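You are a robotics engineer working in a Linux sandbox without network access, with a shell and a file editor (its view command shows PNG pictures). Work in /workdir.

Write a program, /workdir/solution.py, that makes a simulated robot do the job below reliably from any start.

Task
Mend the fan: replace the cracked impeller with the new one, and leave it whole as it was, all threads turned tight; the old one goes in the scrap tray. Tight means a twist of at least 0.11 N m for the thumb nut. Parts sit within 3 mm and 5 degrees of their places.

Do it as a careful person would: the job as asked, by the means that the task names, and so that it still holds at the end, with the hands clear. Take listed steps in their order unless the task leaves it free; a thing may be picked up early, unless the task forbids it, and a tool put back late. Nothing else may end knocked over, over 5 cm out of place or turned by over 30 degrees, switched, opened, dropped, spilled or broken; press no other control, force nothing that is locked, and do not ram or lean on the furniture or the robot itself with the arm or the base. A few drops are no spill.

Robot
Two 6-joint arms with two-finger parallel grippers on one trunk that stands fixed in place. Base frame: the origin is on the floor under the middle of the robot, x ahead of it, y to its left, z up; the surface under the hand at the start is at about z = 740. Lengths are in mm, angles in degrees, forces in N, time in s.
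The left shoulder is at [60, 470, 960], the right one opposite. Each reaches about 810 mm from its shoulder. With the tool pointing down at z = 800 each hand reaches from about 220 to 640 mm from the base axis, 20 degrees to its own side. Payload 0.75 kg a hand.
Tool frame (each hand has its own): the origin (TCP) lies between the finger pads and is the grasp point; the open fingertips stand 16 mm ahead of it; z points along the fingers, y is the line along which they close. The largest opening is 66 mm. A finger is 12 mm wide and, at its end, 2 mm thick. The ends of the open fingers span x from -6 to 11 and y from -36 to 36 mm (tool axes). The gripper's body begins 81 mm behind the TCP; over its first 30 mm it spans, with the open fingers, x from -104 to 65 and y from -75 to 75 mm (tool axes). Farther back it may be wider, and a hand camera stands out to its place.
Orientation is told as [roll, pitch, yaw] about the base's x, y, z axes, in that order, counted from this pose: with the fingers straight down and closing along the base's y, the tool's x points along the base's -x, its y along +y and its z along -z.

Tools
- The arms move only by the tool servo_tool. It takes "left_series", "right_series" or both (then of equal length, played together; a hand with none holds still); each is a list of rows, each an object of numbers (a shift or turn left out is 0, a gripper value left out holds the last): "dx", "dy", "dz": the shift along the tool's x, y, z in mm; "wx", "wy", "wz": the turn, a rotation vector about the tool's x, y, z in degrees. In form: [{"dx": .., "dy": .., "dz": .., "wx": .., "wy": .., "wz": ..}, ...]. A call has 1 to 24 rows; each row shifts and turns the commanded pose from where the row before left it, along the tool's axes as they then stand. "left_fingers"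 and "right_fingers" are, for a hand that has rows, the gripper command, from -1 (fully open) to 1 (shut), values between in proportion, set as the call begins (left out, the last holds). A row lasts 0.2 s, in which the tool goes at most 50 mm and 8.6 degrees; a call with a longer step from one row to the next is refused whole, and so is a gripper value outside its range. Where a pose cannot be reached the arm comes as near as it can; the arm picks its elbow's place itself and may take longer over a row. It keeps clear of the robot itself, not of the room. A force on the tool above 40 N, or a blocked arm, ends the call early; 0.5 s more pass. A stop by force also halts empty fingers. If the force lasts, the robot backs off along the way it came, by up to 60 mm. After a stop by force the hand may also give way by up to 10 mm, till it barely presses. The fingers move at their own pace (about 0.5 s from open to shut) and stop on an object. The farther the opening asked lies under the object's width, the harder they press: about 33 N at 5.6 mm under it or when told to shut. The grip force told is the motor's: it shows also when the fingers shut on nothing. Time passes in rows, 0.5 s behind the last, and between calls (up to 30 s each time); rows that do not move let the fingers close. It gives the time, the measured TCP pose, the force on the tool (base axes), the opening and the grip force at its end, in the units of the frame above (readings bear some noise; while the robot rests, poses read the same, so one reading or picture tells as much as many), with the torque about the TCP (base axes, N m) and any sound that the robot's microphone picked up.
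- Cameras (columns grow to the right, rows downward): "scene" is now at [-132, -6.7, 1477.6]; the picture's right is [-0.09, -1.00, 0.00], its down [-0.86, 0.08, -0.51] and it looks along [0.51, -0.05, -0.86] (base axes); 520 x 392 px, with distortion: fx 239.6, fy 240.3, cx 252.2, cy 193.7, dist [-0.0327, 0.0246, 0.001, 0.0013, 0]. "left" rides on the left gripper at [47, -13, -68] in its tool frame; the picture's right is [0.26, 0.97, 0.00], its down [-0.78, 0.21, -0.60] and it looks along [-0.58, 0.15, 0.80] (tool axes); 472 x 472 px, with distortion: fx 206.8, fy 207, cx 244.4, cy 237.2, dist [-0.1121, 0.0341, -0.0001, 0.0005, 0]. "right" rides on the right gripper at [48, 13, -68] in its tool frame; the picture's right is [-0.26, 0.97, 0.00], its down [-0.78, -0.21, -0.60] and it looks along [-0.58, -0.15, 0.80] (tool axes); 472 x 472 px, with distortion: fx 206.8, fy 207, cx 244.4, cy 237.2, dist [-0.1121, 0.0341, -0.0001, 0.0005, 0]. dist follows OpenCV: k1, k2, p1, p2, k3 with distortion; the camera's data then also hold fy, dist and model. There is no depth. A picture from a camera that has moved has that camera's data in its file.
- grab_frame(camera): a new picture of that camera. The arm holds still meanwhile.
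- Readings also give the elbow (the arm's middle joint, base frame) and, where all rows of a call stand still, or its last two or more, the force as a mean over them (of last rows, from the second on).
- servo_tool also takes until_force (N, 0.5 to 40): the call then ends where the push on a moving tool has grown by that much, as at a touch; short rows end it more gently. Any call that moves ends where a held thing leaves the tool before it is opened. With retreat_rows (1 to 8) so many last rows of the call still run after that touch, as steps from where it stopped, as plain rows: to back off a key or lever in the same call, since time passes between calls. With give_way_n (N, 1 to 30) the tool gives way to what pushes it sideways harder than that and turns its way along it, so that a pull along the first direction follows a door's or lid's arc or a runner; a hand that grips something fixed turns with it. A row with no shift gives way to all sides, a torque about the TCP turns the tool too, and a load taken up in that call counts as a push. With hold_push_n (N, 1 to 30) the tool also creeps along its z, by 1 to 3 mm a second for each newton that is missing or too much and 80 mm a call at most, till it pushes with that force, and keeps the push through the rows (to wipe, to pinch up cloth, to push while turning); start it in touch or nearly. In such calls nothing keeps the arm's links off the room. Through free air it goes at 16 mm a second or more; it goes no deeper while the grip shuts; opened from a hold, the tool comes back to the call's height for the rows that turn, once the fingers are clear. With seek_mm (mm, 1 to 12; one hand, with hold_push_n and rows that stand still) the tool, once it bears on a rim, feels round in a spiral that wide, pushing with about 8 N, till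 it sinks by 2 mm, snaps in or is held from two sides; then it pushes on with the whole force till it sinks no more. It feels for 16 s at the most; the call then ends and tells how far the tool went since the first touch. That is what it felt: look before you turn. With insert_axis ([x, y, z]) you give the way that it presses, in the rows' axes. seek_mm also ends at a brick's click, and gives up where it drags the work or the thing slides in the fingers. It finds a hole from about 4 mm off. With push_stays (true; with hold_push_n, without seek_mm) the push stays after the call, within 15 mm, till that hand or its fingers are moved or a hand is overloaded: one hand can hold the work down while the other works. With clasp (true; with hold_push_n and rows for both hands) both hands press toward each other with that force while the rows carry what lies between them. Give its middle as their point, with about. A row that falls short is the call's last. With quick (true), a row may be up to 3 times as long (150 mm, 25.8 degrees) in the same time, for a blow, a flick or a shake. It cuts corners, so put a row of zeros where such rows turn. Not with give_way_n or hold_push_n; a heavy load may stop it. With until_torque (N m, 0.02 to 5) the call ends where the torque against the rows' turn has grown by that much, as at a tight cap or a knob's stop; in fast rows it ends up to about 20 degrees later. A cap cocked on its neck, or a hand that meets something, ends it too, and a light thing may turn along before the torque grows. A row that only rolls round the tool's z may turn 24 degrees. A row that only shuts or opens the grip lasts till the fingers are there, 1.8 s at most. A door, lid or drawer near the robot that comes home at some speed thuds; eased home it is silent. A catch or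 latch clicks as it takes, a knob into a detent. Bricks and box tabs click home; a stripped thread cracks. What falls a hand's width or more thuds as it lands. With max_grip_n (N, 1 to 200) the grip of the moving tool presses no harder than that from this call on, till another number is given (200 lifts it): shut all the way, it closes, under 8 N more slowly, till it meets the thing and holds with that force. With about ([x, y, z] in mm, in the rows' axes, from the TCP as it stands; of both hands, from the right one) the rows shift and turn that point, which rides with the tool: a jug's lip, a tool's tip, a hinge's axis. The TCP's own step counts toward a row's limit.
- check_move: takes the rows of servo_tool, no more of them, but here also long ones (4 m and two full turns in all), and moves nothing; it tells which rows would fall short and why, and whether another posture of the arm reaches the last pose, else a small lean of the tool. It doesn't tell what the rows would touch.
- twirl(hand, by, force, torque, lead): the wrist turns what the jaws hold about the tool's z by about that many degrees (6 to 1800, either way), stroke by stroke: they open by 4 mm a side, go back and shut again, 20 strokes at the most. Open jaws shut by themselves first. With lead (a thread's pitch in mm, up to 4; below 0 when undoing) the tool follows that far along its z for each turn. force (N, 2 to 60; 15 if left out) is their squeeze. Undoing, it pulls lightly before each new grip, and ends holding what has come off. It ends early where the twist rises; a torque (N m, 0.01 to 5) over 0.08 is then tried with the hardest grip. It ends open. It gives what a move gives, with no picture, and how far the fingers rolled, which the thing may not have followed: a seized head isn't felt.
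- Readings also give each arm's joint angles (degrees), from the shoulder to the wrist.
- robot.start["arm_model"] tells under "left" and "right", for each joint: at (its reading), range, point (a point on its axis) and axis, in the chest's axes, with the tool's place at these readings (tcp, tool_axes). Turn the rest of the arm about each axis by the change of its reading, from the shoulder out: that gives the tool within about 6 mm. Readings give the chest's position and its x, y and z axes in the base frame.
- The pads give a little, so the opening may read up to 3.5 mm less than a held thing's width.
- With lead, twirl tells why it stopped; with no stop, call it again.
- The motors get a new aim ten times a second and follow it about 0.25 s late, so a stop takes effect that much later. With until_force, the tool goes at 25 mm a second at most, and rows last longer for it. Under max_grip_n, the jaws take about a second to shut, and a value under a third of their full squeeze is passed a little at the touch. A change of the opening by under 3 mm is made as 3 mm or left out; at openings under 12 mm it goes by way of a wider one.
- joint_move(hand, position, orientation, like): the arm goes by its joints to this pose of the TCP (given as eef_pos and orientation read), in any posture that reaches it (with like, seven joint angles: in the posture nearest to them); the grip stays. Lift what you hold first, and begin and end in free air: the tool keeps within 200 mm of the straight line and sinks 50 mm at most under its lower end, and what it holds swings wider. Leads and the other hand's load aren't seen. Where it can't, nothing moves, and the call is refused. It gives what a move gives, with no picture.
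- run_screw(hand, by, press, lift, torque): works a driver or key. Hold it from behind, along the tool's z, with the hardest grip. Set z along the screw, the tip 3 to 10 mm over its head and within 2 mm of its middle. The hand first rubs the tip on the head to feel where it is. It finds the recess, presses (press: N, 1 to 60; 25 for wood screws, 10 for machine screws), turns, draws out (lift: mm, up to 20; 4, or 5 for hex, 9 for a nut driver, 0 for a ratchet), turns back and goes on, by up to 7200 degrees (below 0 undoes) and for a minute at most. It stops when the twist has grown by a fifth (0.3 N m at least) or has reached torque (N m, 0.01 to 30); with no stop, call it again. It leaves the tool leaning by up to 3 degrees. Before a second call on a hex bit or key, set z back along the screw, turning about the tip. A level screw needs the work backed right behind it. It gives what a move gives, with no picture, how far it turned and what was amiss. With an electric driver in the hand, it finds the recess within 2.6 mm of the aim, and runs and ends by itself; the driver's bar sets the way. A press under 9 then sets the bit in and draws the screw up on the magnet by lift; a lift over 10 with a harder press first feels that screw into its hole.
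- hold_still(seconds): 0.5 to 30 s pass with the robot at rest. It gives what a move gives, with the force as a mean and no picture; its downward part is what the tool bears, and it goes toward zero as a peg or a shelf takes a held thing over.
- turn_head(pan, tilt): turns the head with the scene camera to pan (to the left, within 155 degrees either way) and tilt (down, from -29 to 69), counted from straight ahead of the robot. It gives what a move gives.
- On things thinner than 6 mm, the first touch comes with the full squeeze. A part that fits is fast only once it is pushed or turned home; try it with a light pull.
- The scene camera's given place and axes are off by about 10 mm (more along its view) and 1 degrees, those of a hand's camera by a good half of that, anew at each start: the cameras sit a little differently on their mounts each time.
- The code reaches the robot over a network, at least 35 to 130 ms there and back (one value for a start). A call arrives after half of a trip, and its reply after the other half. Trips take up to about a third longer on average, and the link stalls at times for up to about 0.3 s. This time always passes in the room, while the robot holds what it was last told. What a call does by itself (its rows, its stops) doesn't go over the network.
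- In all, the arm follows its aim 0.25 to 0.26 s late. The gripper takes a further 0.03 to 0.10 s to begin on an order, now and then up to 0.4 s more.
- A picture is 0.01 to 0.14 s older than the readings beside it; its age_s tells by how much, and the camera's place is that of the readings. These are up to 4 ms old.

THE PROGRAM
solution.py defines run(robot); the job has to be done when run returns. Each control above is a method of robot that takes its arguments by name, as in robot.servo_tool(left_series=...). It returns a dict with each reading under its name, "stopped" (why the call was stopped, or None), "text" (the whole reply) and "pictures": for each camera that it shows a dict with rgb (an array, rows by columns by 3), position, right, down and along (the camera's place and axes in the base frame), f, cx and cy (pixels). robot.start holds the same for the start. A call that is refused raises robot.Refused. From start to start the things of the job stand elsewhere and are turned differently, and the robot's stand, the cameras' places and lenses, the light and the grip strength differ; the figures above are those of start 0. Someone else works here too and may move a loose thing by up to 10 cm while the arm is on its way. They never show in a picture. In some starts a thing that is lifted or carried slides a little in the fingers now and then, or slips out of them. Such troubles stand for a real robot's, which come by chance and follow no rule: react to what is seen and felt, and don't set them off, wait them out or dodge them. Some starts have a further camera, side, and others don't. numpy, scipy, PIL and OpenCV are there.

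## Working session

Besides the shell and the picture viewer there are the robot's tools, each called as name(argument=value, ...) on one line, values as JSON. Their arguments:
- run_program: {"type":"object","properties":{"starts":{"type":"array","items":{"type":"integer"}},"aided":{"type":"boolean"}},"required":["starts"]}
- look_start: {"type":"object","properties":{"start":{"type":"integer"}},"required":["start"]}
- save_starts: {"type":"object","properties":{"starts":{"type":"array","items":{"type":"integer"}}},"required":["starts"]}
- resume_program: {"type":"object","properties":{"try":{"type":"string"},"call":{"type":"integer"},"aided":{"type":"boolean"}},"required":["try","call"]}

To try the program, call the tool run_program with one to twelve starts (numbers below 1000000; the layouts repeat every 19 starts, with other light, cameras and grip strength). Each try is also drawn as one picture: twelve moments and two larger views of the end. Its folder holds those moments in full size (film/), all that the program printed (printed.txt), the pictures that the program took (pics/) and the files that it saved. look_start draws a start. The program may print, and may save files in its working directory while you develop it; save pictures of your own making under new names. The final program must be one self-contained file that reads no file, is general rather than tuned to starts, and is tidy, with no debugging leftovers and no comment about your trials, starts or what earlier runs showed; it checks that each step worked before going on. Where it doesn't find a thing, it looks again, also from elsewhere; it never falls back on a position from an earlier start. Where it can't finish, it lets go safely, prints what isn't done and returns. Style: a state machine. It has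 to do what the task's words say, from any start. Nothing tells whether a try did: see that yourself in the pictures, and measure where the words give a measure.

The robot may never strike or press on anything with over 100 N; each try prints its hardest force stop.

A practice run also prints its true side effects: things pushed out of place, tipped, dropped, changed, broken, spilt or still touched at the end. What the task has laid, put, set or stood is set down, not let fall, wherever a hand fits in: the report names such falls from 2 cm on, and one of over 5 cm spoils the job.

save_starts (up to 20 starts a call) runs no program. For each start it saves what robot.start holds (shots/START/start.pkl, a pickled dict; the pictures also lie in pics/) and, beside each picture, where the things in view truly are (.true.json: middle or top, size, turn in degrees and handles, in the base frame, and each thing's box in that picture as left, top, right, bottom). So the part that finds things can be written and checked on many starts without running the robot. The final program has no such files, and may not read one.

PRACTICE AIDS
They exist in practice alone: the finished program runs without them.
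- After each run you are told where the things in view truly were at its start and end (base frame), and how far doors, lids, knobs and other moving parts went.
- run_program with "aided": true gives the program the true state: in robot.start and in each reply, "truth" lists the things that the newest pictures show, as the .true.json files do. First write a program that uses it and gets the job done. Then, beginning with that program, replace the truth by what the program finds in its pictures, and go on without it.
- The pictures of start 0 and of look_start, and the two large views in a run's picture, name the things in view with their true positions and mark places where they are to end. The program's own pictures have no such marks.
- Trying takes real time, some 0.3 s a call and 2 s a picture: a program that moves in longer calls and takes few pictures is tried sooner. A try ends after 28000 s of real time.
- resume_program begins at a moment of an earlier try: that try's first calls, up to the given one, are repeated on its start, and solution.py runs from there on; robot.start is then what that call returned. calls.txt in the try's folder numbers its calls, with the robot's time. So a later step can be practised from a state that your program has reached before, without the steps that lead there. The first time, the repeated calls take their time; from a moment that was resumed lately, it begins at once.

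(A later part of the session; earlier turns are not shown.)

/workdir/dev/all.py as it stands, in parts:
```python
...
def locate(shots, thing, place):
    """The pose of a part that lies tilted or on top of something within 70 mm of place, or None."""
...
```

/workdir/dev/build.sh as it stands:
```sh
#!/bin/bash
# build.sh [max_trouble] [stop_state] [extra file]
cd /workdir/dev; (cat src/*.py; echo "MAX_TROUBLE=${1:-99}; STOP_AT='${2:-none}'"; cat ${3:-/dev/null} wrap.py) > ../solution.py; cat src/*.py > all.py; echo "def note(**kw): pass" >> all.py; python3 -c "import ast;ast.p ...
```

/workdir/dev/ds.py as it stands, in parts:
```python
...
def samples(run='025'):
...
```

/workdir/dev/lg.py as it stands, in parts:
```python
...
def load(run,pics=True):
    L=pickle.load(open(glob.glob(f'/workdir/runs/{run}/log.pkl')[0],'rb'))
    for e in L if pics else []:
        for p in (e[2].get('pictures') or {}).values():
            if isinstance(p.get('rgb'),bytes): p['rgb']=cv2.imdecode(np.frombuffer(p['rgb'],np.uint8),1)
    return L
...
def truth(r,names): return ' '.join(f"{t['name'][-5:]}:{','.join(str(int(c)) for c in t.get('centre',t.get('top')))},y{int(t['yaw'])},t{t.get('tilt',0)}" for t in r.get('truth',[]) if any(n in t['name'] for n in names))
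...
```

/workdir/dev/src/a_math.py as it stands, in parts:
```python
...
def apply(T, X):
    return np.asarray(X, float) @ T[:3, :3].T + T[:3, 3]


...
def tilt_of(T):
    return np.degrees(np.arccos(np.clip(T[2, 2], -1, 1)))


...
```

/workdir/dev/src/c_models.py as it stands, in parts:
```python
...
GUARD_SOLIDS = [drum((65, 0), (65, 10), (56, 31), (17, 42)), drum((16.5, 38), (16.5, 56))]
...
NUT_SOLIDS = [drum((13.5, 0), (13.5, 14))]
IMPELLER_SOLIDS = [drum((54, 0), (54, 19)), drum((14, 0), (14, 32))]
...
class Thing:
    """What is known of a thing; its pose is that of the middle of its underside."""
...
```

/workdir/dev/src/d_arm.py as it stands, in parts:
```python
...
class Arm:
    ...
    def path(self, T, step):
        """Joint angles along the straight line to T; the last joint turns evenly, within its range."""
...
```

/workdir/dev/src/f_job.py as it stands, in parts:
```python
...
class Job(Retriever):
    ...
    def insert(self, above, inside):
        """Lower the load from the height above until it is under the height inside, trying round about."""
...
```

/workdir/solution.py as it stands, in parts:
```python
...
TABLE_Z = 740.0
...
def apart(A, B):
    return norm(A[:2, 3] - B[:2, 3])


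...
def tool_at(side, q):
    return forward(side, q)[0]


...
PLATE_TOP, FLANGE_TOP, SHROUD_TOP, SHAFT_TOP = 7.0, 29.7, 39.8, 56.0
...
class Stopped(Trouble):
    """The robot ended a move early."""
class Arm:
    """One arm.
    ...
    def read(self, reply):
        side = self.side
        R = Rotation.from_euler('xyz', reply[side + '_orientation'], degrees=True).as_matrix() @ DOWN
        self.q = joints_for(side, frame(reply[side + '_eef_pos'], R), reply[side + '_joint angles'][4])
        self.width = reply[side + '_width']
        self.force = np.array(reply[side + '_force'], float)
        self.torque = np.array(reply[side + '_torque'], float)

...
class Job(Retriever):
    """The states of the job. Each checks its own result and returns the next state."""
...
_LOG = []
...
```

```bash
cd /workdir/dev; cat ds.py loc.py sm.py lg.py ov.py pp.py sub.py resume.py; ls ../runs ../runs/* | tail -60
```

```text
from lg import *
import os
TN={'thumb nut':'thumb nut','guard':'fan guard','new impeller':'new impeller','cracked impeller':'cracked impeller'}
def samples(run='025'):
    out=[]
    for d in sorted(glob.glob(f'/workdir/runs/{run}_start*')):
        L=load(os.path.basename(d)); cur=None
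        for i,(name,kw,r,nt) in enumerate(L):
            N={}
            for n in nt.get('n',[]): N.update(n)
            if 'dropped' in N: cur=dict(id=d[-2:]+N['dropped'][0].split()[-1][0],name=N['dropped'][0],r=N['dropped'][1],guess=N['dropped'][2],views=[],shares=[],calls=[],truth=None); out.append(cur)
            if 'sample' in N:
                v=View(r['pictures'][N['side']]); v.blockers=moved(inv(N['mount']),finger_solids(N['width'])); v.cam=N['cam']; v.N=N
                cur['views'].append(v); cur['shares'].append(N['share']); cur['calls'].append(i); cur['fan']=N['fan']
                t={x['name']:x for x in r['truth']}
                cur['truth']=t.get(TN[cur['name']],cur['truth']); cur['housing']=t['fan housing']
    for s in out:
        for v in s['views']:
            N=s['views'][-1].N; v.raw=tool_at(N['side'],v.N['q']+N['offset']+N['x'][:6]*(N['share']>.57))@N['mount']
            if os.environ.get('CAM'): v.raw=v.cam
    return [s for s in out if len(s['views'])==3]
if __name__=='__main__':
    S=samples(); ims={}
    for s in S:
        t=s['truth']; rel=np.subtract(t['centre'],s['housing']['centre'])[:2] if t else np.zeros(2)
        print(s['id'],s['name'][:3],f"r{s['r']:.0f}>{norm(rel):.0f}",'moved',round(norm(np.subtract(t['centre'][:2],s['guess'][:2,3]))) if t else None,'z',t and t['centre'][2]-740,'tilt',t and t.get('tilt',0),np.round(s['shares'],2).tolist())
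        im=(255*(s['views'][1].rgb/255)**.75).astype(np.uint8)[:300,70:400].copy(); cv2.putText(im,s['id'],(3,18),0,.6,(255,255,0),2); ims.setdefault('n' if 'nut' in s['name'] else 'o',[]).append(im)
    for k,l in ims.items():
        c=5 if k=='o' else 4
        while len(l)%c: l.append(l[0]*0)
        cv2.imwrite(f'/tmp/{k}.png',np.vstack([np.hstack(l[i:i+c]) for i in range(0,len(l),c)])[...,::-1])
from ds import *
import time
def search2(view, img, T, model, shifts, gap=2.0, cap=15.0):
    edges = model(inv(T)[:3, 3])
    edges = edges[view.shows(apply(T, edges[:, :3]))]
    X, _, normal = outline(view, T, edges)
    uv = view.project((X[None] + (shifts @ T[:3, :3].T)[:, None]).astype(np.float32)).astype(np.float32)
    n=(gap*normal).astype(np.float32)
    if len(edges)==0: return -1,np.eye(4)
    S=lambda uv: np.vstack([cv2.remap(img,uv[i:i+30000],None,cv2.INTER_LINEAR,borderMode=cv2.BORDER_REPLICATE) for i in range(0,len(uv),30000)])
    step = S(uv + n) - S(uv - n)
    step = np.clip(np.where(edges[:, 6] == 0, 0.3 * abs(step), step * edges[:, 6]), -cap, cap)
    score = step.sum(1) / max(len(edges), 1)
    return score.max(), frame(shifts[score.argmax()])
FLIP=frame((0,0,14),turn((180,0,0)))
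def tumbled_nut_edges(eye):
    if eye[2] < 7:
        e = tumbled_nut_edges(apply(FLIP, eye)); return np.c_[apply(FLIP, e[:, :3]), e[:, 3:6] @ FLIP[:3, :3], e[:, 6]]
    v = 12.5 * np.array([-eye[1], eye[0]]) / norm(eye[:2])
    n = int(6 * norm(eye[:2]) / norm(eye))
    return np.vstack([ring(3.2, 14, int(4+10*eye[2]/norm(eye)), 1), arc(eye, False, 12.5, 13.6, 24, 1), arc(eye, True, 12.4, 0.4, 24, 1), line((*v, 2), (*v, 12), n, 1), line((*-v, 12), (*-v, 2), n, 1)])
def guard_round(eye):
    far = arc(eye, False, 63.8, 10, 30, 0); far = far[~blocked(eye, far[:, :3], GUARD_DOME)]
    return np.vstack([knob_edges(eye), far, arc(eye, True, 63.6, 0, 30, 0)])
SPEC={'thumb nut':(tumbled_nut_edges,'brightest',7,90,np.arange(7,64,11)),'guard':(knob_edges,'blue',56,40,np.arange(56,100,11)),'new impeller':(hub_edges,'blue',32,60,np.arange(32,90,11)),'cracked impeller':(hub_edges,'red',32,60,np.arange(32,90,11))}
def directions(most,step=22):
    out=[]
    for t in np.linspace(0,most,int(round(most/step))+1):
        n=max(1,int(round((180 if t==90 else 360)*np.sin(np.radians(t))/step)))
        out+=[turn((0,0,a))@turn((0,t,0))@turn((0,0,-a)) for a in np.arange(n)*(180 if t==90 else 360)/n]
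    return out
def candidates(s,span=70):
    model,shade,mid,most,hs=SPEC[s['name']]; C=[]
    for k,v in enumerate(s['views']):
        img=np.ascontiguousarray(v.shade(shade))
        for R in directions(most):
            P=frame(s['guess'][:3,3]+(0,0,hs.mean()),R)@frame((0,0,-mid))
            sc,d=search2(v,img,inv(v.raw)@P,model,grid(span,2.0,hs-hs.mean())@R)
            C.append((sc,k,P@d))
    return sorted(C,key=lambda c:-c[0])
Q=float(os.environ.get('Q',1.2))
def refine(s,k,P):
    model,shade,mid,most,hs=SPEC[s['name']]; M=frame((0,0,mid)); V=s['views'][k:]+s['views'][:k]
    for j,reaches in enumerate(((6,4,3,2),(3,2,1.5),(6,4,3,2),(3,2,1.5))):
        if j==2 and s['name']=='guard': model=guard_edges
        cov=np.diag([4,4,4,12,12,3])**2; shares=[]
        for v in V:
            if model is guard_edges: P=P@search(v,v.shade(shade),inv(v.raw)@P,model,grid(0,1),np.arange(-15,15,1.5))
            x,cov,sh=fit(v,v.shade(shade),lambda x:inv(v.raw)@P@M@twist(x)@inv(M),model,cov+np.diag([1,1,1,1,1,1.])*Q**2,np.zeros(6),reaches)
            P=P@M@twist(x)@inv(M); shares.append(sh)
    return shares,P
def err(s,P):
    t=s['truth']; top={'thumb nut':14,'guard':56}.get(s['name'],32); c=apply(P,(0,0,top/2))
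    d=(c-s['fan'][:3,3])-(np.array(t['centre'])-np.r_[s['housing']['centre'][:2],740]); tt=t.get('tilt',0); tl=tilt_of(P)
    if s['name']=='thumb nut': tt=min(tt,180-tt); tl=min(tl,180-tl)
    return d,tl-tt
if __name__=='__main__':
    S=samples(); A={}; OLD=pickle.load(open(f'/tmp/c{sys.argv[1]}.pkl','rb')) if os.environ.get('OLD') else {}
    for j,s in enumerate(S):
        if s['id'][-1] not in os.environ.get('K','gin'): continue
        if j%2!=int(sys.argv[1]): continue
        t0=time.time(); C=OLD[j] if j in OLD else candidates(s); t1=time.time(); A[j]=C
        R=[(*refine(s,k,P),i) for i,(sc,k,P) in enumerate(C[:12])]
        R.sort(key=lambda r:-np.mean(sorted(r[0])[1:])); sh,P,i=R[0]; d,dt=err(s,P)
        wrong=[np.mean(sorted(r[0])[1:]) for r in R if norm(err(s,r[1])[0])>8]
        print(s['id'],f'{t1-t0:.0f}+{time.time()-t1:.0f}s rank{i}',np.round(sh,2).tolist(),d,f'{dt:.0f}','wrong',round(max(wrong,default=0),2),flush=True)
    pickle.dump(A,open(f'/tmp/c{sys.argv[1]}.pkl','wb'))
# one-line summaries of runs
from lg import *
import os
for d in sorted(glob.glob(f'/workdir/runs/{sys.argv[1]}_start*'),key=lambda s:int(s.split('start')[-1])):
    if len(sys.argv)>2 and d.split('start')[-1] not in sys.argv[2:]: continue
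    L=load(os.path.basename(d),False); out=[]; low=[]
    for i,(name,kw,r,nt) in enumerate(L):
        for l in r.get('text','').split('\n'):
            if l.startswith('heard'): out.append(f'[{i}:{l[7:30]}]')
        if r.get('stopped') and 'limit' in r['stopped']: out.append(f"STOP{i}{r['stopped'].split('(')[1][0]}")
        for n in nt.get('n',[]):
            if 'state' in n: out.append(f"|{n['state'][:9]}@{i}")
            if 'pull' in n: pull=n['pull']; out=[o for k,o in enumerate(out) if not(o.startswith('pull') and k==len(out)-1)]+[f'pull{pull:.0f}']
            if 'insert' in n: out.append(f"ins{n['insert'][1]:.1f}")
            if 'down' in n: out.append(f"dn{n['down']:.1f}")
            if 'twist' in n: out.append(f"tw{n['twist'][0]:.2f}")
            if 'pushed' in n: out.append(f"p{n['pushed'][0]:.0f}N/{n['pushed'][1]:.1f}")
            if 'resync' in n and not r.get('stopped') and norm(n["resync"][1][:3])>25: low.append(f"{i}:sync")
            if 'trouble' in n: out.append(f"!!{i}:{n['trouble'][:50]}")
            if 'rise' in n and n['rise'][0]==6: out.append(f"r{n['rise'][1]:.1f}")
            if 'share' in n and n['share']<0.62: low.append(f"{i}:{n.get('name','cal')[:3]}{n['share']:.2f}")
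            if 'gauge' in n and n['gauge'][0]<0.55: low.append(f"{i}:g{n['gauge'][0]:.2f}")
            if 'gauge' in n and norm(n['gauge'][1][:3])>2: low.append(f"{i}:slid{n['gauge'][1].round(1)}")
            if 'height' in n and n['height'][1]<0.55: low.append(f"{i}:h{n['height'][1]:.2f}")
    print(d.split('/')[-1],*out,'LOW',*low)
import sys,pickle,glob
exec(open('/workdir/dev/all.py').read())
np.set_printoptions(precision=1,suppress=True,linewidth=200)
def load(run,pics=True):
    L=pickle.load(open(glob.glob(f'/workdir/runs/{run}/log.pkl')[0],'rb'))
    for e in L if pics else []:
        for p in (e[2].get('pictures') or {}).values():
            if isinstance(p.get('rgb'),bytes): p['rgb']=cv2.imdecode(np.frombuffer(p['rgb'],np.uint8),1)
    return L
def fmt(v):
    if isinstance(v,np.ndarray) and v.shape==(4,4): return f"({v[0,3]:.1f} {v[1,3]:.1f} {v[2,3]:.1f} y{yaw_of(v):.1f})"
    if isinstance(v,(float,np.floating)): return f"{v:.2f}"
    if isinstance(v,(tuple,list)): return '('+' '.join(map(fmt,v))+')'
    return str(v)
HIDE={'held','snap','fit','q','offset','mount','width','side','goal','pose','trail','play','x','name'}
def truth(r,names): return ' '.join(f"{t['name'][-5:]}:{','.join(str(int(c)) for c in t.get('centre',t.get('top')))},y{int(t['yaw'])},t{t.get('tilt',0)}" for t in r.get('truth',[]) if any(n in t['name'] for n in names))
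if __name__=='__main__':
    L=load(sys.argv[1],False); a,b=int(sys.argv[2]),int(sys.argv[3]); mode=sys.argv[4] if len(sys.argv)>4 else 'n'; names=sys.argv[5:]
    for i,(name,kw,r,nt) in enumerate(L):
        if not a<=i<=b: continue
        notes=' '.join(f'{k}={fmt(v)}' for d in nt.get('n',[]) for k,v in d.items() if k not in HIDE or (k in('goal','pose') and 'a' in mode) or (k in ('x',) and 'x' in mode))
        heard=' '.join(l for l in r.get('text','').split('\n') if l.startswith('heard')); stop=(r.get('stopped') or '')[:110]
        if name=='servo_tool':
            s='left' if 'left_series' in kw else 'right'
            if 'a' in mode or notes or heard or stop: print(i,s[0]+str(len(kw[s+'_series'])),*([np.array(r[s+'_eef_pos'])] if 'pose=' not in notes and 'a' in mode else []),f"F{np.array(r[s+'_force'])} w{r[s+'_width']}",notes,heard,stop,truth(r,names))
        elif notes: print(i,kw.get('camera',name)[0].upper(),notes,truth(r,names))
import sys
from lg import *
L=load(sys.argv[1]); out=[]
S=2
for a in sys.argv[2:]:
    i,*k=a.split(':'); i=int(i)
    name,kw,r,nt=L[i]; pic=list(r['pictures'].values())[0]
    img=np.asarray(pic['rgb']); img=(255*(img/255.)**0.75).astype(np.uint8)
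    img=cv2.resize(img,None,fx=S,fy=S,interpolation=cv2.INTER_CUBIC)
    fits=[d['fit'] for d in nt.get('n',[]) if 'fit' in d]
    if k: fits=[fits[int(j)] for j in k[0].split(',')]
    for uv,good in fits:
        for p,g in zip(uv,good): cv2.circle(img,tuple(np.round((p+0.5)*S-0.5).astype(int)),1,(0,255,0) if g else (255,0,0),-1)
    cv2.putText(img,a,(5,20),0,0.7,(255,255,0),2)
    out.append(img[:int(img.shape[0]*0.75)])
n=len(out); c=2 if n>1 else 1
while len(out)%c: out.append(out[0]*0)
im=np.vstack([np.hstack(out[i:i+c]) for i in range(0,len(out),c)])
cv2.imwrite('/tmp/m.png',im[...,::-1])
# pictures of a run by call number -> /tmp/m.png
from lg import *
L=load(sys.argv[1]); S=float(sys.argv[2]); ims=[]
for a in sys.argv[3:]:
    if ':' in a and not a.split(':')[0].isdigit(): L=load(a.split(':')[0]); a=a.split(':')[1]
    img=np.asarray(list(L[int(a)][2]['pictures'].values())[0]['rgb']); img=(255*(img/255.)**0.75).astype(np.uint8)
    img=cv2.resize(img[:392,:472],None,fx=S,fy=S,interpolation=cv2.INTER_CUBIC); cv2.putText(img,a,(5,20),0,0.7,(255,255,0),2); ims.append(img)
c=min(len(ims),2 if S>1.4 else 3)
while len(ims)%c: ims.append(ims[0]*0)
cv2.imwrite('/tmp/m.png',np.vstack([np.hstack(ims[i:i+c]) for i in range(0,len(ims),c)])[...,::-1])
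def sub(f,a,b,n=1):
    f='/workdir/dev/src/'+{'a':'a_math.py','b':'b_vision.py','c':'c_models.py','d':'d_arm.py','e':'e_bench.py','f':'f_job.py'}.get(f,f)
    s=open(f).read(); assert s.count(a)>=1,(f,a); assert n==0 or s.count(a)==1,('multi',f,a); open(f,'w').write(s.replace(a,b))
# resume.py RUN STATE -> writes /tmp/resume_extra.py and prints the call
import sys,base64
from lg import *
L=load(sys.argv[1])
for i,e in enumerate(L):
    for d in e[3].get('n',[]):
        if d.get('state')==sys.argv[2]:
            st={k:v for k,v in L[0][2].items() if k not in('pictures','truth')}
            st['pictures']={c:{k:v for k,v in p.items() if k!='rgb'} for c,p in L[0][2]['pictures'].items()}
            open('/tmp/resume_extra.py','w').write("RESUME_B64=%r\n"%base64.b64encode(pickle.dumps(dict(start=st,snap=d['snap'],state=d['state']))))
            print('call',i); sys.exit()
film
film.png
log.pkl
pics
printed.txt
solution.py

../runs/025_start85:
calls.txt
film
film.png
log.pkl
pics
printed.txt
solution.py

../runs/025_start86:
calls.txt
film
film.png
log.pkl
pics
printed.txt
solution.py

../runs/025_start87:
calls.txt
film
film.png
log.pkl
pics
printed.txt
solution.py

../runs/025_start88:
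calls.txt
film
film.png
log.pkl
pics
printed.txt
solution.py

../runs/025_start89:
calls.txt
film
film.png
log.pkl
pics
printed.txt
solution.py

../runs/025_start90:
calls.txt
film
film.png
log.pkl
pics
printed.txt
solution.py
```

```bash
cd /workdir/dev; cat > loc2.py <<'EOF'
from ds import *
import time
class R0: pass
def things():
    return {'guard':Thing('guard', (63.5,), 56, 'pale', 0.4, guard_edges, 'blue', GUARD_SOLIDS, 32, 13, np.arange(-15, 15, 1.5), 0.5),
    'thumb nut':Thing('thumb nut', (13,), 14, 'dark', 0.35, nut_edges, 'brightest', NUT_SOLIDS, 25, 9.5, most_tilt=90),
    'cracked impeller':Thing('cracked impeller', (48,), 32, 'yellow', 0.3, hub_edges, 'red', IMPELLER_SOLIDS, 26, 11),
    'new impeller':Thing('new impeller', (48,), 32, 'blue', 0.35, hub_edges, 'blue', IMPELLER_SOLIDS, 26, 11)}
LAST={}
def note(**kw): LAST.update(kw)
import lg; lg.note=note
def err(s,P):
    t=s['truth']; top={'thumb nut':14,'guard':56}.get(s['name'],32); c=apply(P,(0,0,top/2))
    if t is None: return np.zeros(3)+99,0
    d=(c-s['fan'][:3,3])-(np.array(t['centre'])-np.r_[s['housing']['centre'][:2],740]); tt=t.get('tilt',0); tl=tilt_of(P)
    if s['name']=='thumb nut': tt=min(tt,180-tt); tl=min(tl,180-tl)
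    return d,tl-tt
if __name__=='__main__':
    S=samples(); T=things()
    for j,s in enumerate(S):
        if j%2!=int(sys.argv[1]): continue
        t0=time.time(); th=T[s['name']]; th.pose=s['guess']
        P=locate([(v,v.raw) for v in s['views']],th,s['guess']); sh,P2,tl=LAST['located']; d,dt=err(s,P2)
        t=s['truth']
        print(s['id'],s['name'][:3],f'{time.time()-t0:.0f}s sh{sh:.2f}',P is not None,d,f'{dt:.0f}','tilt',t and t.get('tilt',0),'z',t and t['centre'][2]-740,'r',t and round(norm(np.subtract(t['centre'],s['housing']['centre'])[:2])),flush=True)
EOF
./build.sh 8; export OMP_NUM_THREADS=1 OPENBLAS_NUM_THREADS=1; (timeout 560 python3 loc2.py 0 > /tmp/l0.txt 2>&1 &  timeout 560 python3 loc2.py 1 > /tmp/l1.txt 2>&1; wait); sort /tmp/l0.txt /tmp/l1.txt
```

```text
78g gua 12s sh0.79 True [ 2.4 -0.2 -0.1] -1 tilt 23 z 50.0 r 103
78i cra 12s sh0.97 True [ 1.3  2.6 -0.3] -1 tilt 28 z 68.0 r 13
78n thu 35s sh0.70 False [ 1.7 -0.7  0.2] 0 tilt 28 z 31.0 r 42
80g gua 12s sh0.88 True [-0.3 -1.2 -0.1] 1 tilt 0 z 62.0 r 0
80i cra 12s sh0.99 True [ 0.6  0.3 -0.8] -2 tilt 46 z 49.0 r 73
80n thu 36s sh0.96 True [ 0.2 -0.8 -2.7] 2 tilt 180 z 15.0 r 96
81i new 12s sh0.82 True [ 1.3 -0.2  0.4] 0 tilt 0 z 34.0 r 1
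82i cra 12s sh1.00 True [ 0.2  3.3 -1.4] -1 tilt 28 z 32.0 r 99
82i new 12s sh1.00 True [ 1.1 -0.6 -0.9] -1 tilt 24 z 48.0 r 32
82n thu 36s sh0.79 True [ 0.2 -0.2  0.3] 0 tilt 0 z 62.0 r 0
83g gua 12s sh0.84 True [1.8 1.  0.3] 0 tilt 25 z 52.0 r 62
83i new 11s sh1.00 True [-0.  -1.6 -1.2] -3 tilt 26 z 48.0 r 37
84g gua 12s sh0.96 True [-0.3  0.7 -0. ] 0 tilt 0 z 62.0 r 1
84n thu 34s sh0.86 True [-0.5  0.7  0.6] 2 tilt 0 z 7.0 r 94
85g gua 12s sh0.90 True [ 0.4 -0.2 -0.4] -1 tilt 23 z 50.0 r 84
85n thu 36s sh0.52 False [ 39.8  13.8 -11.3] 17 tilt 117 z 33.0 r 42
86g gua 11s sh0.82 True [-1.3 -1.9 -0.2] -1 tilt 27 z 53.0 r 52
86n thu 36s sh0.59 False [ 6.5  3.6 31.8] 27 tilt 125 z 21.0 r 43
87g gua 11s sh0.85 True [-1.3 -1.1 -0.1] -1 tilt 23 z 58.0 r 33
87i new 12s sh0.96 True [-1.4 -1.  -0.5] -3 tilt 40 z 64.0 r 10
88g gua 12s sh0.93 True [ 0.3  0.2 -0.6] 1 tilt 0 z 62.0 r 0
88n thu 36s sh0.65 False [ 0.3 -1.1 -1. ] -2 tilt 157 z 31.0 r 42
89g gua 12s sh0.94 True [ 1.1 -1.3 -0. ] 0 tilt 0 z 62.0 r 0
89i cra 12s sh0.93 True [ 19.7 -53.4  -4.9] -3 tilt 48 z 55.0 r 76
89n thu 36s sh0.93 True [ 0.8 -1.1  0.1] 1 tilt 0 z 62.0 r 0
90i new 12s sh1.00 True [ 0.5 -0.7 -0.6] -2 tilt 25 z 48.0 r 37
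90n thu 36s sh0.87 True [ 2.1  1.9 -1.9] -1 tilt 90 z 20.0 r 33
```

```bash
cd /workdir/dev; cat > /tmp/t.py <<'EOF'
import sys; sys.path.insert(0,'/workdir/dev')
from ds import *
S=samples()
for s in S:
    if s['id']=='89i':
        L=load('025_start89',False)
        for c in s['calls']: print(c,truth(L[c][2],['cracked','housing','guard']))
        print(s['guess'][:3,3], s['calls'])
        cv2.imwrite('/tmp/m.png',np.hstack([(255*(v.rgb/255)**.75).astype(np.uint8) for v in s['views']])[:380,:,::-1])
EOF
python3 /tmp/t.py
```

```text
429 using:398,-112,768,y-31,t0 guard:398,-113,802,y-24,t0 eller:369,-42,795,y-10,t48
431 using:398,-112,768,y-31,t0 guard:398,-113,802,y-24,t0 eller:369,-42,795,y-10,t48
433 using:398,-112,768,y-31,t0 guard:398,-113,802,y-24,t0 eller:369,-42,795,y-10,t48
[380.8 -48.2 740. ] [429, 431, 433]
```

View /tmp/m.png

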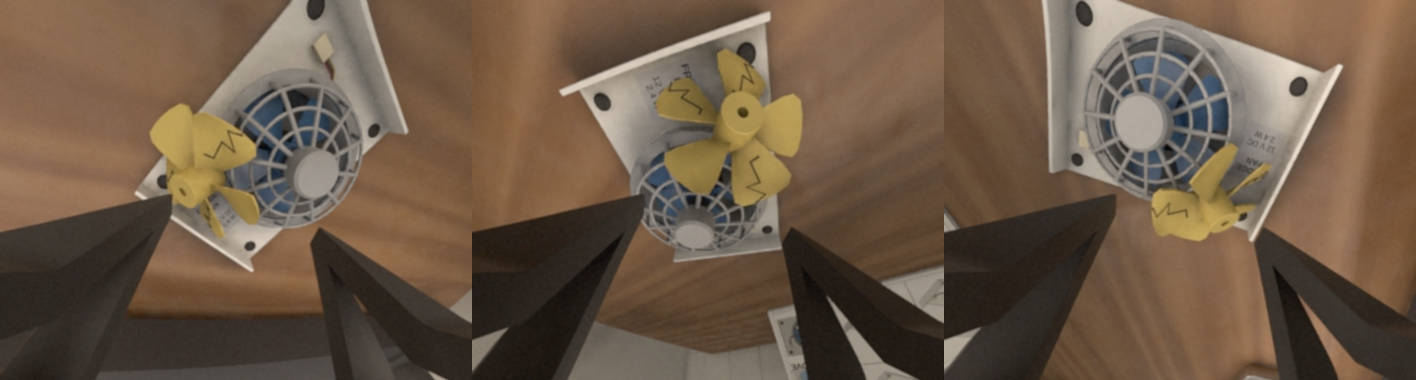

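```bash
cd /workdir/dev; cat > /tmp/t.py <<'EOF'
import sys; sys.path.insert(0,'/workdir/dev')
from ds import *
for s in samples():
    if s['id']=='89i': print('stored fan',s['fan'][:3,3],'track shares',np.round(s['shares'],2))
import glob
for d in glob.glob('/workdir/runs/*_start71'):
    print(d); print(open(d+'/printed.txt').read()[-900:])
    try: L=load(d.split('/')[-1],False)
    except Exception as e: print(e); continue
    for i,e in enumerate(L):
        if e[2].get('stopped') and 'limit' not in e[2]['stopped']: print(i,e[2]['stopped'],e[2].get('right_width'),e[2].get('left_width'), [l for l in e[2]['text'].split('\n') if l.startswith('heard')])
EOF
python3 /tmp/t.py
cat > xslip.py <<'EOF'
_send = Arm.send
_S = dict(plan=None, state=None, job=None)
_note = note if 'note' in globals() else None
CASES = globals().get('CASES') or [('fan', 'bring_fan_in'), ('guard', 'pull_guard'), ('thumb nut', 'undo_nut'), ('cracked impeller', 'scrap_old'),
         ('new impeller', 'fit_new'), ('thumb nut', 'do_up_nut'), ('guard', 'fit_guard'), ('fan', 'put_fan_back')]
_init = Job.__init__
def __init__(self, robot):
    _init(self, robot); _S['job'] = self
    rng = np.random.default_rng(int(time.time() * 1000) % 100000 + int(abs(robot.start['left_eef_pos'][0] * 1000 + robot.start['right_eef_pos'][1] * 77)))
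    _S['plan'] = {CASES[k]: (rng.uniform(0, 4) if rng.random() < 0.25 else rng.uniform(8, 130)) for k in rng.permutation(len(CASES))[:globals().get('DROPS', 3)]}
    print('plan', {k[1]: round(v) for k, v in _S['plan'].items()})
Job.__init__ = __init__
def _state():
    for e in _LOG[::-1]:
        for n in e[3].get('n', [])[::-1]:
            if 'state' in n: return n['state']
def send(self, aims, **options):
    job = _S['job']; key = (self.load.name, _state()) if self.load else None
    if key in _S['plan'] and len(aims) > 4 and not options and self.load.lost_at is None:
        r0 = _S['plan'][key]; outward = key[1] in ('pull_guard', 'undo_nut', 'scrap_old')
        for k, aim in enumerate(aims):
            P = tool_at(self.side, aim + self.offset) @ self.held; r = apart(P, job.fan.pose); h = P[2, 3] - TABLE_Z
            if key[0] == 'fan': hit = h > 9 and r > r0 / 4 - 1
            else: hit = h > (SHAFT_TOP + 4 if r < 8 else 12) and ((r > r0 or r0 < 4) if outward else r < r0 + 1)
            if hit:
                del _S['plan'][key]
                _send(self, aims[:k + 1] + [aims[k]] * 2)
                for w in (self.width + 8, 0):
                    with suppress(Trouble): _send(self, [self.aim] * 4, **{self.side + '_fingers': float(np.clip(1 - w / 33.0, -1, 1))})
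                note(dropped=(key, r, h, self.width)); print('DROP', key, round(r), round(h), 'call', len(_LOG) - 1)
                raise Stopped('injected')
    _send(self, aims, **options)
Arm.send = send
EOF
./build.sh 14 none xslip.py; wc ../solution.py
```

```text
stored fan [382.8 -49.2 740. ] track shares [0.2 0.1 0.2]
/workdir/runs/021_start71
fit_new: the new impeller is not where it was
   at call 277
fit_new: the new impeller is not where it was
   at call 296
fit_new: stopped in row 8 (right hand): the held thing left the tool
   at call 344
do_up_nut: stopped in row 5 (right hand): the held thing left the tool
   at call 454
do_up_nut: the thumb nut was not found
   at call 503
do_up_nut: the thumb nut was not found
   at call 540
real 903 calls 540 cpu 20

list index out of range
 1706  9504 78288 ../solution.py
```

run_program(starts=[71,72,73,74,75,76,77,78,79,80,81,82], aided=true)

```text
start 71: the program ran to its end; ended at 1804 s after 868 calls; force stops 0; side effects: none; picture: runs/026_start71/film.png
truly, at the start (base frame, mm): fan housing middle [454.0, -349.0, 768.0], turned -154.0 degrees; new impeller middle [693.0, -312.0, 756.0], turned 90.0 degrees; fan guard middle [454.0, -349.0, 801.0], turned -154.0 degrees; cracked impeller middle [452.0, -349.0, 774.0], turned -154.0 degrees; fan scrap top [602.0, 185.0, 744.0], turned -85.0 degrees; scrap tray middle [602.0, 185.0, 752.0], turned -85.0 degrees
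truly, at the end (base frame, mm): fan housing middle [445.0, -336.0, 768.0], turned -150.0 degrees; new impeller middle [444.0, -335.0, 774.0], turned 166.0 degrees; thumb nut middle [445.0, -336.0, 797.0], turned -15.0 degrees; fan guard middle [445.0, -336.0, 801.0], turned -150.0 degrees; cracked impeller middle [606.0, 176.0, 760.0], turned -176.0 degrees; fan scrap top [602.0, 185.0, 744.0], turned -85.0 degrees; scrap tray middle [602.0, 185.0, 752.0], turned -85.0 degrees
plan {'fit_guard': 2, 'do_up_nut': 11, 'put_fan_back': 43}
DROP ('thumb nut', 'do_up_nut') 1 69 call 392
do_up_nut: injected
   at call 392
DROP ('guard', 'fit_guard') 1 69 call 606
fit_guard: injected
   at call 606
fit_guard: the fan is not where it was
   at call 647
fit_guard: the fan is not where it was
   at call 684
DROP ('fan', 'put_fan_back') 16 11 call 817
put_fan_back: injected
   at call 817
real 2256 calls 868 cpu 139

start 72: the program ran to its end; ended at 1460 s after 729 calls; force stops 0; side effects: none; picture: runs/026_start72/film.png
truly, at the start (base frame, mm): fan housing middle [426.0, 72.0, 768.0], turned -26.0 degrees; new impeller middle [539.0, -150.0, 756.0], turned 101.0 degrees; thumb nut middle [426.0, 72.0, 797.0], turned -26.0 degrees; fan guard middle [426.0, 72.0, 801.0], turned -26.0 degrees; cracked impeller middle [427.0, 72.0, 774.0], turned -26.0 degrees; fan scrap top [580.0, 411.0, 744.0], turned -107.0 degrees; scrap tray middle [580.0, 411.0, 752.0], turned -107.0 degrees
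truly, at the end (base frame, mm): fan housing middle [422.0, 68.0, 768.0], turned -27.0 degrees; new impeller middle [421.0, 70.0, 774.0], turned 104.0 degrees; fan guard middle [422.0, 68.0, 801.0], turned -27.0 degrees; cracked impeller middle [581.0, 409.0, 760.0], turned 36.0 degrees; fan scrap top [580.0, 411.0, 744.0], turned -107.0 degrees; scrap tray middle [580.0, 411.0, 752.0], turned -107.0 degrees
plan {'undo_nut': 50, 'fit_guard': 123, 'bring_fan_in': 79}
DROP ('fan', 'bring_fan_in') 131 9 call 70
bring_fan_in: injected
   at call 70
DROP ('thumb nut', 'undo_nut') 69 78 call 278
undo_nut: injected
   at call 278
DROP ('guard', 'fit_guard') 116 70 call 592
fit_guard: injected
   at call 592
real 1820 calls 729 cpu 134

start 73: the program ran to its end; ended at 1337 s after 675 calls; force stops 0; side effects: none; picture: runs/026_start73/film.png
truly, at the start (base frame, mm): fan housing middle [411.0, 90.0, 768.0], turned -85.0 degrees; new impeller middle [419.0, -212.0, 756.0], turned -15.0 degrees; thumb nut middle [411.0, 90.0, 797.0], turned -85.0 degrees; fan guard middle [411.0, 90.0, 801.0], turned -85.0 degrees; cracked impeller middle [412.0, 89.0, 774.0], turned -85.0 degrees; fan scrap top [319.0, 452.0, 744.0], turned -123.0 degrees; scrap tray middle [319.0, 452.0, 752.0], turned -123.0 degrees
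truly, at the end (base frame, mm): fan housing middle [414.0, 92.0, 768.0], turned -80.0 degrees; new impeller middle [415.0, 92.0, 774.0], turned 9.0 degrees; fan guard middle [414.0, 92.0, 801.0], turned -80.0 degrees; cracked impeller middle [308.0, 457.0, 760.0], turned -27.0 degrees; fan scrap top [319.0, 452.0, 744.0], turned -123.0 degrees; scrap tray middle [319.0, 452.0, 752.0], turned -123.0 degrees
plan {'bring_fan_in': 67, 'pull_guard': 71, 'fit_guard': 10}
DROP ('fan', 'bring_fan_in') 147 14 call 60
bring_fan_in: injected
   at call 60
DROP ('guard', 'pull_guard') 77 77 call 115
pull_guard: injected
   at call 115
DROP ('guard', 'fit_guard') 1 68 call 541
fit_guard: injected
   at call 541
real 1548 calls 675 cpu 82

start 74: the program ran to its end; ended at 1523 s after 761 calls; force stops 1, the hardest at 40 N; side effects: none; picture: runs/026_start74/film.png
truly, at the start (base frame, mm): fan housing middle [427.0, -79.0, 768.0], turned -122.0 degrees; new impeller middle [442.0, -333.0, 756.0], turned -100.0 degrees; thumb nut middle [427.0, -79.0, 797.0], turned -122.0 degrees; fan guard middle [427.0, -79.0, 801.0], turned -122.0 degrees; cracked impeller middle [426.0, -81.0, 774.0], turned -122.0 degrees; fan scrap top [366.0, 198.0, 744.0], turned -72.0 degrees; scrap tray middle [366.0, 198.0, 752.0], turned -72.0 degrees
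truly, at the end (base frame, mm): fan housing middle [422.0, -73.0, 768.0], turned -122.0 degrees; new impeller middle [423.0, -73.0, 774.0], turned 6.0 degrees; fan guard middle [422.0, -73.0, 801.0], turned -122.0 degrees; cracked impeller middle [367.0, 194.0, 760.0], turned 172.0 degrees; fan scrap top [366.0, 198.0, 744.0], turned -72.0 degrees; scrap tray middle [366.0, 198.0, 752.0], turned -72.0 degrees
plan {'pull_guard': 108, 'put_fan_back': 85, 'bring_fan_in': 4}
DROP ('fan', 'bring_fan_in') 6 14 call 26
bring_fan_in: injected
   at call 26
DROP ('guard', 'pull_guard') 123 79 call 156
pull_guard: injected
   at call 156
scrap_old: the fingers landed on something at the cracked impeller
   at call 359
do_up_nut: stopped in row 4 (left hand): the force on the tool passed its limit at 40 N (the readings are from after the stop)
   at call 504
real 1864 calls 761 cpu 62

start 75: the program ran to its end; ended at 1614 s after 799 calls; force stops 1, the hardest at 40 N; side effects: none; picture: runs/026_start75/film.png
truly, at the start (base frame, mm): fan housing middle [393.0, 106.0, 768.0], turned -54.0 degrees; new impeller middle [503.0, -133.0, 756.0], turned -84.0 degrees; thumb nut middle [393.0, 106.0, 797.0], turned -54.0 degrees; fan guard middle [393.0, 106.0, 801.0], turned -54.0 degrees; cracked impeller middle [394.0, 105.0, 774.0], turned -54.0 degrees; fan scrap top [511.0, 441.0, 744.0], turned -94.0 degrees; scrap tray middle [511.0, 441.0, 752.0], turned -94.0 degrees
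truly, at the end (base frame, mm): fan housing middle [394.0, 102.0, 768.0], turned -51.0 degrees; new impeller middle [394.0, 101.0, 774.0], turned -91.0 degrees; fan guard middle [394.0, 102.0, 801.0], turned -51.0 degrees; cracked impeller middle [514.0, 441.0, 760.0], turned 25.0 degrees; fan scrap top [511.0, 441.0, 744.0], turned -94.0 degrees; scrap tray middle [511.0, 441.0, 752.0], turned -94.0 degrees
plan {'fit_guard': 53, 'undo_nut': 4, 'pull_guard': 56}
DROP ('guard', 'pull_guard') 74 79 call 134
pull_guard: injected
   at call 134
DROP ('thumb nut', 'undo_nut') 1 75 call 290
undo_nut: injected
   at call 290
undo_nut: stopped in row 7 (right hand): the held thing left the tool
   at call 337
DROP ('guard', 'fit_guard') 48 70 call 668
fit_guard: injected
   at call 668
real 1938 calls 799 cpu 127

start 76: the program ran to its end; ended at 1417 s after 727 calls; force stops 0; side effects: none; picture: runs/026_start76/film.png
truly, at the start (base frame, mm): fan housing middle [441.0, -162.0, 768.0], turned -146.0 degrees; new impeller middle [499.0, -401.0, 756.0], turned -47.0 degrees; thumb nut middle [441.0, -162.0, 797.0], turned -146.0 degrees; fan guard middle [441.0, -162.0, 801.0], turned -146.0 degrees; cracked impeller middle [440.0, -163.0, 774.0], turned -146.0 degrees; fan scrap top [470.0, 188.0, 744.0], turned -116.0 degrees; scrap tray middle [470.0, 188.0, 752.0], turned -116.0 degrees
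truly, at the end (base frame, mm): fan housing middle [439.0, -164.0, 768.0], turned -149.0 degrees; new impeller middle [437.0, -163.0, 774.0], turned 162.0 degrees; thumb nut middle [439.0, -164.0, 797.0], turned 0.0 degrees; fan guard middle [439.0, -164.0, 801.0], turned -149.0 degrees; cracked impeller middle [473.0, 182.0, 760.0], turned -134.0 degrees; fan scrap top [470.0, 188.0, 744.0], turned -116.0 degrees; scrap tray middle [470.0, 188.0, 752.0], turned -116.0 degrees
plan {'put_fan_back': 3, 'scrap_old': 22, 'fit_new': 97}
DROP ('cracked impeller', 'scrap_old') 22 78 call 232
scrap_old: injected
   at call 232
scrap_old: row 1 steps farther than a row can; nothing moved
   at call 284
DROP ('new impeller', 'fit_new') 96 69 call 356
fit_new: injected
   at call 356
DROP ('fan', 'put_fan_back') 5 13 call 675
put_fan_back: injected
   at call 675
real 1757 calls 726 cpu 82

start 77: the program ran to its end; ended at 1504 s after 726 calls; force stops 0; side effects: none; picture: runs/026_start77/film.png
truly, at the start (base frame, mm): fan housing middle [473.0, -42.0, 768.0], turned -67.0 degrees; new impeller middle [517.0, -302.0, 756.0], turned 33.0 degrees; thumb nut middle [473.0, -42.0, 797.0], turned -67.0 degrees; fan guard middle [473.0, -42.0, 801.0], turned -67.0 degrees; cracked impeller middle [474.0, -44.0, 774.0], turned -67.0 degrees; fan scrap top [384.0, 333.0, 744.0], turned -124.0 degrees; scrap tray middle [384.0, 333.0, 752.0], turned -124.0 degrees
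truly, at the end (base frame, mm): fan housing middle [466.0, -27.0, 768.0], turned -68.0 degrees; new impeller middle [466.0, -25.0, 774.0], turned 74.0 degrees; thumb nut middle [466.0, -27.0, 797.0], turned 94.0 degrees; fan guard middle [466.0, -27.0, 801.0], turned -69.0 degrees; cracked impeller middle [387.0, 331.0, 760.0], turned 164.0 degrees; fan scrap top [384.0, 333.0, 744.0], turned -124.0 degrees; scrap tray middle [384.0, 333.0, 752.0], turned -124.0 degrees
plan {'scrap_old': 56, 'put_fan_back': 102, 'fit_guard': 3}
DROP ('cracked impeller', 'scrap_old') 78 73 call 237
scrap_old: injected
   at call 237
fit_guard: the guard is not where it was
   at call 541
fit_guard: the guard is not where it was
   at call 555
fit_guard: the guard is not where it was
   at call 570
DROP ('guard', 'fit_guard') 1 69 call 592
fit_guard: injected
   at call 592
DROP ('fan', 'put_fan_back') 60 14 call 718
put_fan_back: injected
   at call 718
real 1849 calls 726 cpu 176

start 78: the program ran to its end; ended at 1100 s after 574 calls; force stops 0; side effects: fan housing is still touched; picture: runs/026_start78/film.png
truly, at the start (base frame, mm): fan housing middle [406.0, -72.0, 768.0], turned -103.0 degrees; new impeller middle [605.0, -328.0, 756.0], turned -45.0 degrees; thumb nut middle [406.0, -72.0, 797.0], turned -103.0 degrees; fan guard middle [406.0, -72.0, 801.0], turned -103.0 degrees; cracked impeller middle [406.0, -74.0, 774.0], turned -103.0 degrees; fan scrap top [441.0, 309.0, 744.0], turned -59.0 degrees; scrap tray middle [441.0, 309.0, 752.0], turned -59.0 degrees
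truly, at the end (base frame, mm): fan housing middle [348.0, -510.0, 885.0], turned -8.0 degrees; new impeller middle [552.0, -248.0, 756.0], turned -37.0 degrees; thumb nut middle [517.0, -274.0, 755.0], turned 49.0 degrees; fan guard middle [384.0, -302.0, 768.0], turned -125.0 degrees; cracked impeller middle [444.0, 308.0, 760.0], turned -56.0 degrees; fan scrap top [441.0, 309.0, 744.0], turned -59.0 degrees; scrap tray middle [441.0, 309.0, 752.0], turned -59.0 degrees
plan {'do_up_nut': 63, 'scrap_old': 3, 'fit_guard': 1}
DROP ('cracked impeller', 'scrap_old') 4 63 call 194
scrap_old: injected
   at call 194
DROP ('thumb nut', 'do_up_nut') 47 69 call 334
do_up_nut: injected
   at call 334
do_up_nut: the thumb nut did not come to stand where it should
   at call 475
do_up_nut: the thumb nut did not come to stand where it should
   at call 488
do_up_nut: the thumb nut did not come to stand where it should
   at call 499
do_up_nut: the thumb nut did not come to stand where it should
   at call 510
do_up_nut: the thumb nut did not come to stand where it should
   at call 524
do_up_nut: the thumb nut did not come to stand where it should
   at call 535
do_up_nut: the thumb nut did not come to stand where it should
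   at call 546
not done: do_up_nut and what follows
real 1337 calls 574 cpu 174

start 79: the program ran to its end; ended at 1604 s after 825 calls; force stops 1, the hardest at 40 N; side effects: none; picture: runs/026_start79/film.png
truly, at the start (base frame, mm): fan housing middle [446.0, 49.0, 768.0], turned -111.0 degrees; new impeller middle [456.0, -224.0, 756.0], turned -4.0 degrees; fan guard middle [446.0, 49.0, 801.0], turned -111.0 degrees; cracked impeller middle [446.0, 48.0, 774.0], turned -111.0 degrees; fan scrap top [530.0, 404.0, 744.0], turned -57.0 degrees
truly, at the end (base frame, mm): fan housing middle [445.0, 49.0, 768.0], turned -114.0 degrees; new impeller middle [446.0, 49.0, 774.0], turned 4.0 degrees; fan guard middle [445.0, 49.0, 801.0], turned -114.0 degrees; cracked impeller middle [532.0, 406.0, 760.0], turned -160.0 degrees; fan scrap top [530.0, 404.0, 744.0], turned -57.0 degrees; scrap tray middle [530.0, 404.0, 752.0], turned -57.0 degrees
plan {'pull_guard': 54, 'scrap_old': 15, 'put_fan_back': 2}
DROP ('guard', 'pull_guard') 54 78 call 127
pull_guard: injected
   at call 127
DROP ('cracked impeller', 'scrap_old') 27 75 call 344
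scrap_old: injected
   at call 344
scrap_old: the cracked impeller is not where it was
   at call 419
DROP ('fan', 'put_fan_back') 7 14 call 759
put_fan_back: injected
   at call 759
put_fan_back: stopped in row 4 (left hand): the arm was blocked
   at call 763
real 1896 calls 825 cpu 84

start 80: the program ran to its end; ended at 1552 s after 750 calls; force stops 0; side effects: none; picture: runs/026_start80/film.png
truly, at the start (base frame, mm): fan housing middle [495.0, -95.0, 768.0], turned -83.0 degrees; new impeller middle [547.0, -339.0, 756.0], turned -74.0 degrees; fan guard middle [495.0, -95.0, 801.0], turned -83.0 degrees; cracked impeller middle [495.0, -96.0, 774.0], turned -83.0 degrees; fan scrap top [447.0, 286.0, 744.0], turned -86.0 degrees; scrap tray middle [447.0, 286.0, 752.0], turned -86.0 degrees
truly, at the end (base frame, mm): fan housing middle [494.0, -85.0, 768.0], turned -82.0 degrees; new impeller middle [494.0, -84.0, 774.0], turned 67.0 degrees; thumb nut middle [494.0, -85.0, 797.0], turned 70.0 degrees; fan guard middle [494.0, -85.0, 801.0], turned -83.0 degrees; cracked impeller middle [451.0, 274.0, 760.0], turned -53.0 degrees; fan scrap top [447.0, 286.0, 744.0], turned -86.0 degrees; scrap tray middle [447.0, 286.0, 752.0], turned -86.0 degrees
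plan {'fit_new': 53, 'pull_guard': 33, 'fit_guard': 97}
DROP ('guard', 'pull_guard') 50 84 call 98
pull_guard: injected
   at call 98
DROP ('new impeller', 'fit_new') 49 70 call 339
fit_new: injected
   at call 339
DROP ('guard', 'fit_guard') 91 71 call 612
fit_guard: injected
   at call 612
real 1892 calls 750 cpu 116

start 81: the program ran to its end; ended at 4043 s after 1782 calls; force stops 1, the hardest at 40 N; side effects: none; picture: runs/026_start81/film.png
truly, at the start (base frame, mm): fan housing middle [443.0, 14.0, 768.0], turned -87.0 degrees; new impeller middle [565.0, -234.0, 756.0], turned 121.0 degrees; thumb nut middle [443.0, 14.0, 797.0], turned -87.0 degrees; fan guard middle [443.0, 14.0, 801.0], turned -87.0 degrees; cracked impeller middle [444.0, 13.0, 774.0], turned -87.0 degrees; fan scrap top [575.0, 282.0, 744.0], turned -123.0 degrees; scrap tray middle [575.0, 282.0, 752.0], turned -123.0 degrees
truly, at the end (base frame, mm): fan housing middle [408.0, -55.0, 768.0], turned -86.0 degrees; new impeller middle [575.0, -298.0, 756.0], turned -136.0 degrees; thumb nut middle [628.0, -318.0, 752.0], turned 119.0 degrees; fan guard middle [400.0, -291.0, 768.0], turned -106.0 degrees; cracked impeller middle [582.0, 280.0, 760.0], turned -46.0 degrees; fan scrap top [575.0, 282.0, 744.0], turned -123.0 degrees; scrap tray middle [575.0, 282.0, 752.0], turned -123.0 degrees
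plan {'scrap_old': 2, 'fit_guard': 29, 'do_up_nut': 3}
DROP ('cracked impeller', 'scrap_old') 3 62 call 246
scrap_old: injected
   at call 246
DROP ('thumb nut', 'do_up_nut') 2 67 call 396
do_up_nut: injected
   at call 396
do_up_nut: the nut does not take the thread
   at call 779
do_up_nut: the nut does not take the thread
   at call 991
do_up_nut: the nut does not get tight
   at call 1260
do_up_nut: the nut does not get tight
   at call 1470
do_up_nut: the fingers did not get hold of the thumb nut
   at call 1653
do_up_nut: the thumb nut does not sit on the shaft as it should
   at call 1685
do_up_nut: the fingers did not get hold of the thumb nut
   at call 1771
not done: do_up_nut and what follows
real 4434 calls 1782 cpu 439

start 82: the program ran to its end; ended at 2686 s after 871 calls; force stops 0; side effects: none; picture: runs/026_start82/film.png
truly, at the start (base frame, mm): fan housing middle [468.0, 29.0, 768.0], turned -112.0 degrees; new impeller middle [575.0, -251.0, 756.0], turned -108.0 degrees; thumb nut middle [468.0, 29.0, 797.0], turned -112.0 degrees; fan guard middle [468.0, 29.0, 801.0], turned -112.0 degrees; cracked impeller middle [468.0, 28.0, 774.0], turned -112.0 degrees; fan scrap top [604.0, 289.0, 744.0], turned -104.0 degrees; scrap tray middle [604.0, 289.0, 752.0], turned -104.0 degrees
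truly, at the end (base frame, mm): fan housing middle [371.0, -80.0, 768.0], turned -119.0 degrees; new impeller middle [518.0, -188.0, 761.0], turned -100.0 degrees; thumb nut middle [479.0, -171.0, 747.0], turned 146.0 degrees; fan guard middle [415.0, -327.0, 768.0], turned -34.0 degrees; cracked impeller middle [606.0, 289.0, 760.0], turned -82.0 degrees; fan scrap top [604.0, 289.0, 744.0], turned -104.0 degrees; scrap tray middle [604.0, 289.0, 752.0], turned -104.0 degrees
plan {'pull_guard': 37, 'bring_fan_in': 9, 'do_up_nut': 59}
DROP ('fan', 'bring_fan_in') 5 15 call 26
bring_fan_in: injected
   at call 26
DROP ('guard', 'pull_guard') 46 81 call 126
pull_guard: injected
   at call 126
do_up_nut: the thumb nut is not where it was
   at call 419
DROP ('thumb nut', 'do_up_nut') 49 68 call 469
do_up_nut: injected
   at call 469
do_up_nut: the thumb nut is lost
   at call 576
do_up_nut: the thumb nut is lost
   at call 635
do_up_nut: the thumb nut is lost
   at call 693
do_up_nut: the thumb nut is lost
   at call 752
do_up_nut: the thumb nut is lost
   at call 810
do_up_nut: the thumb nut is lost
   at call 869
not done: do_up_nut and what follows
real 3343 calls 871 cpu 1390
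```

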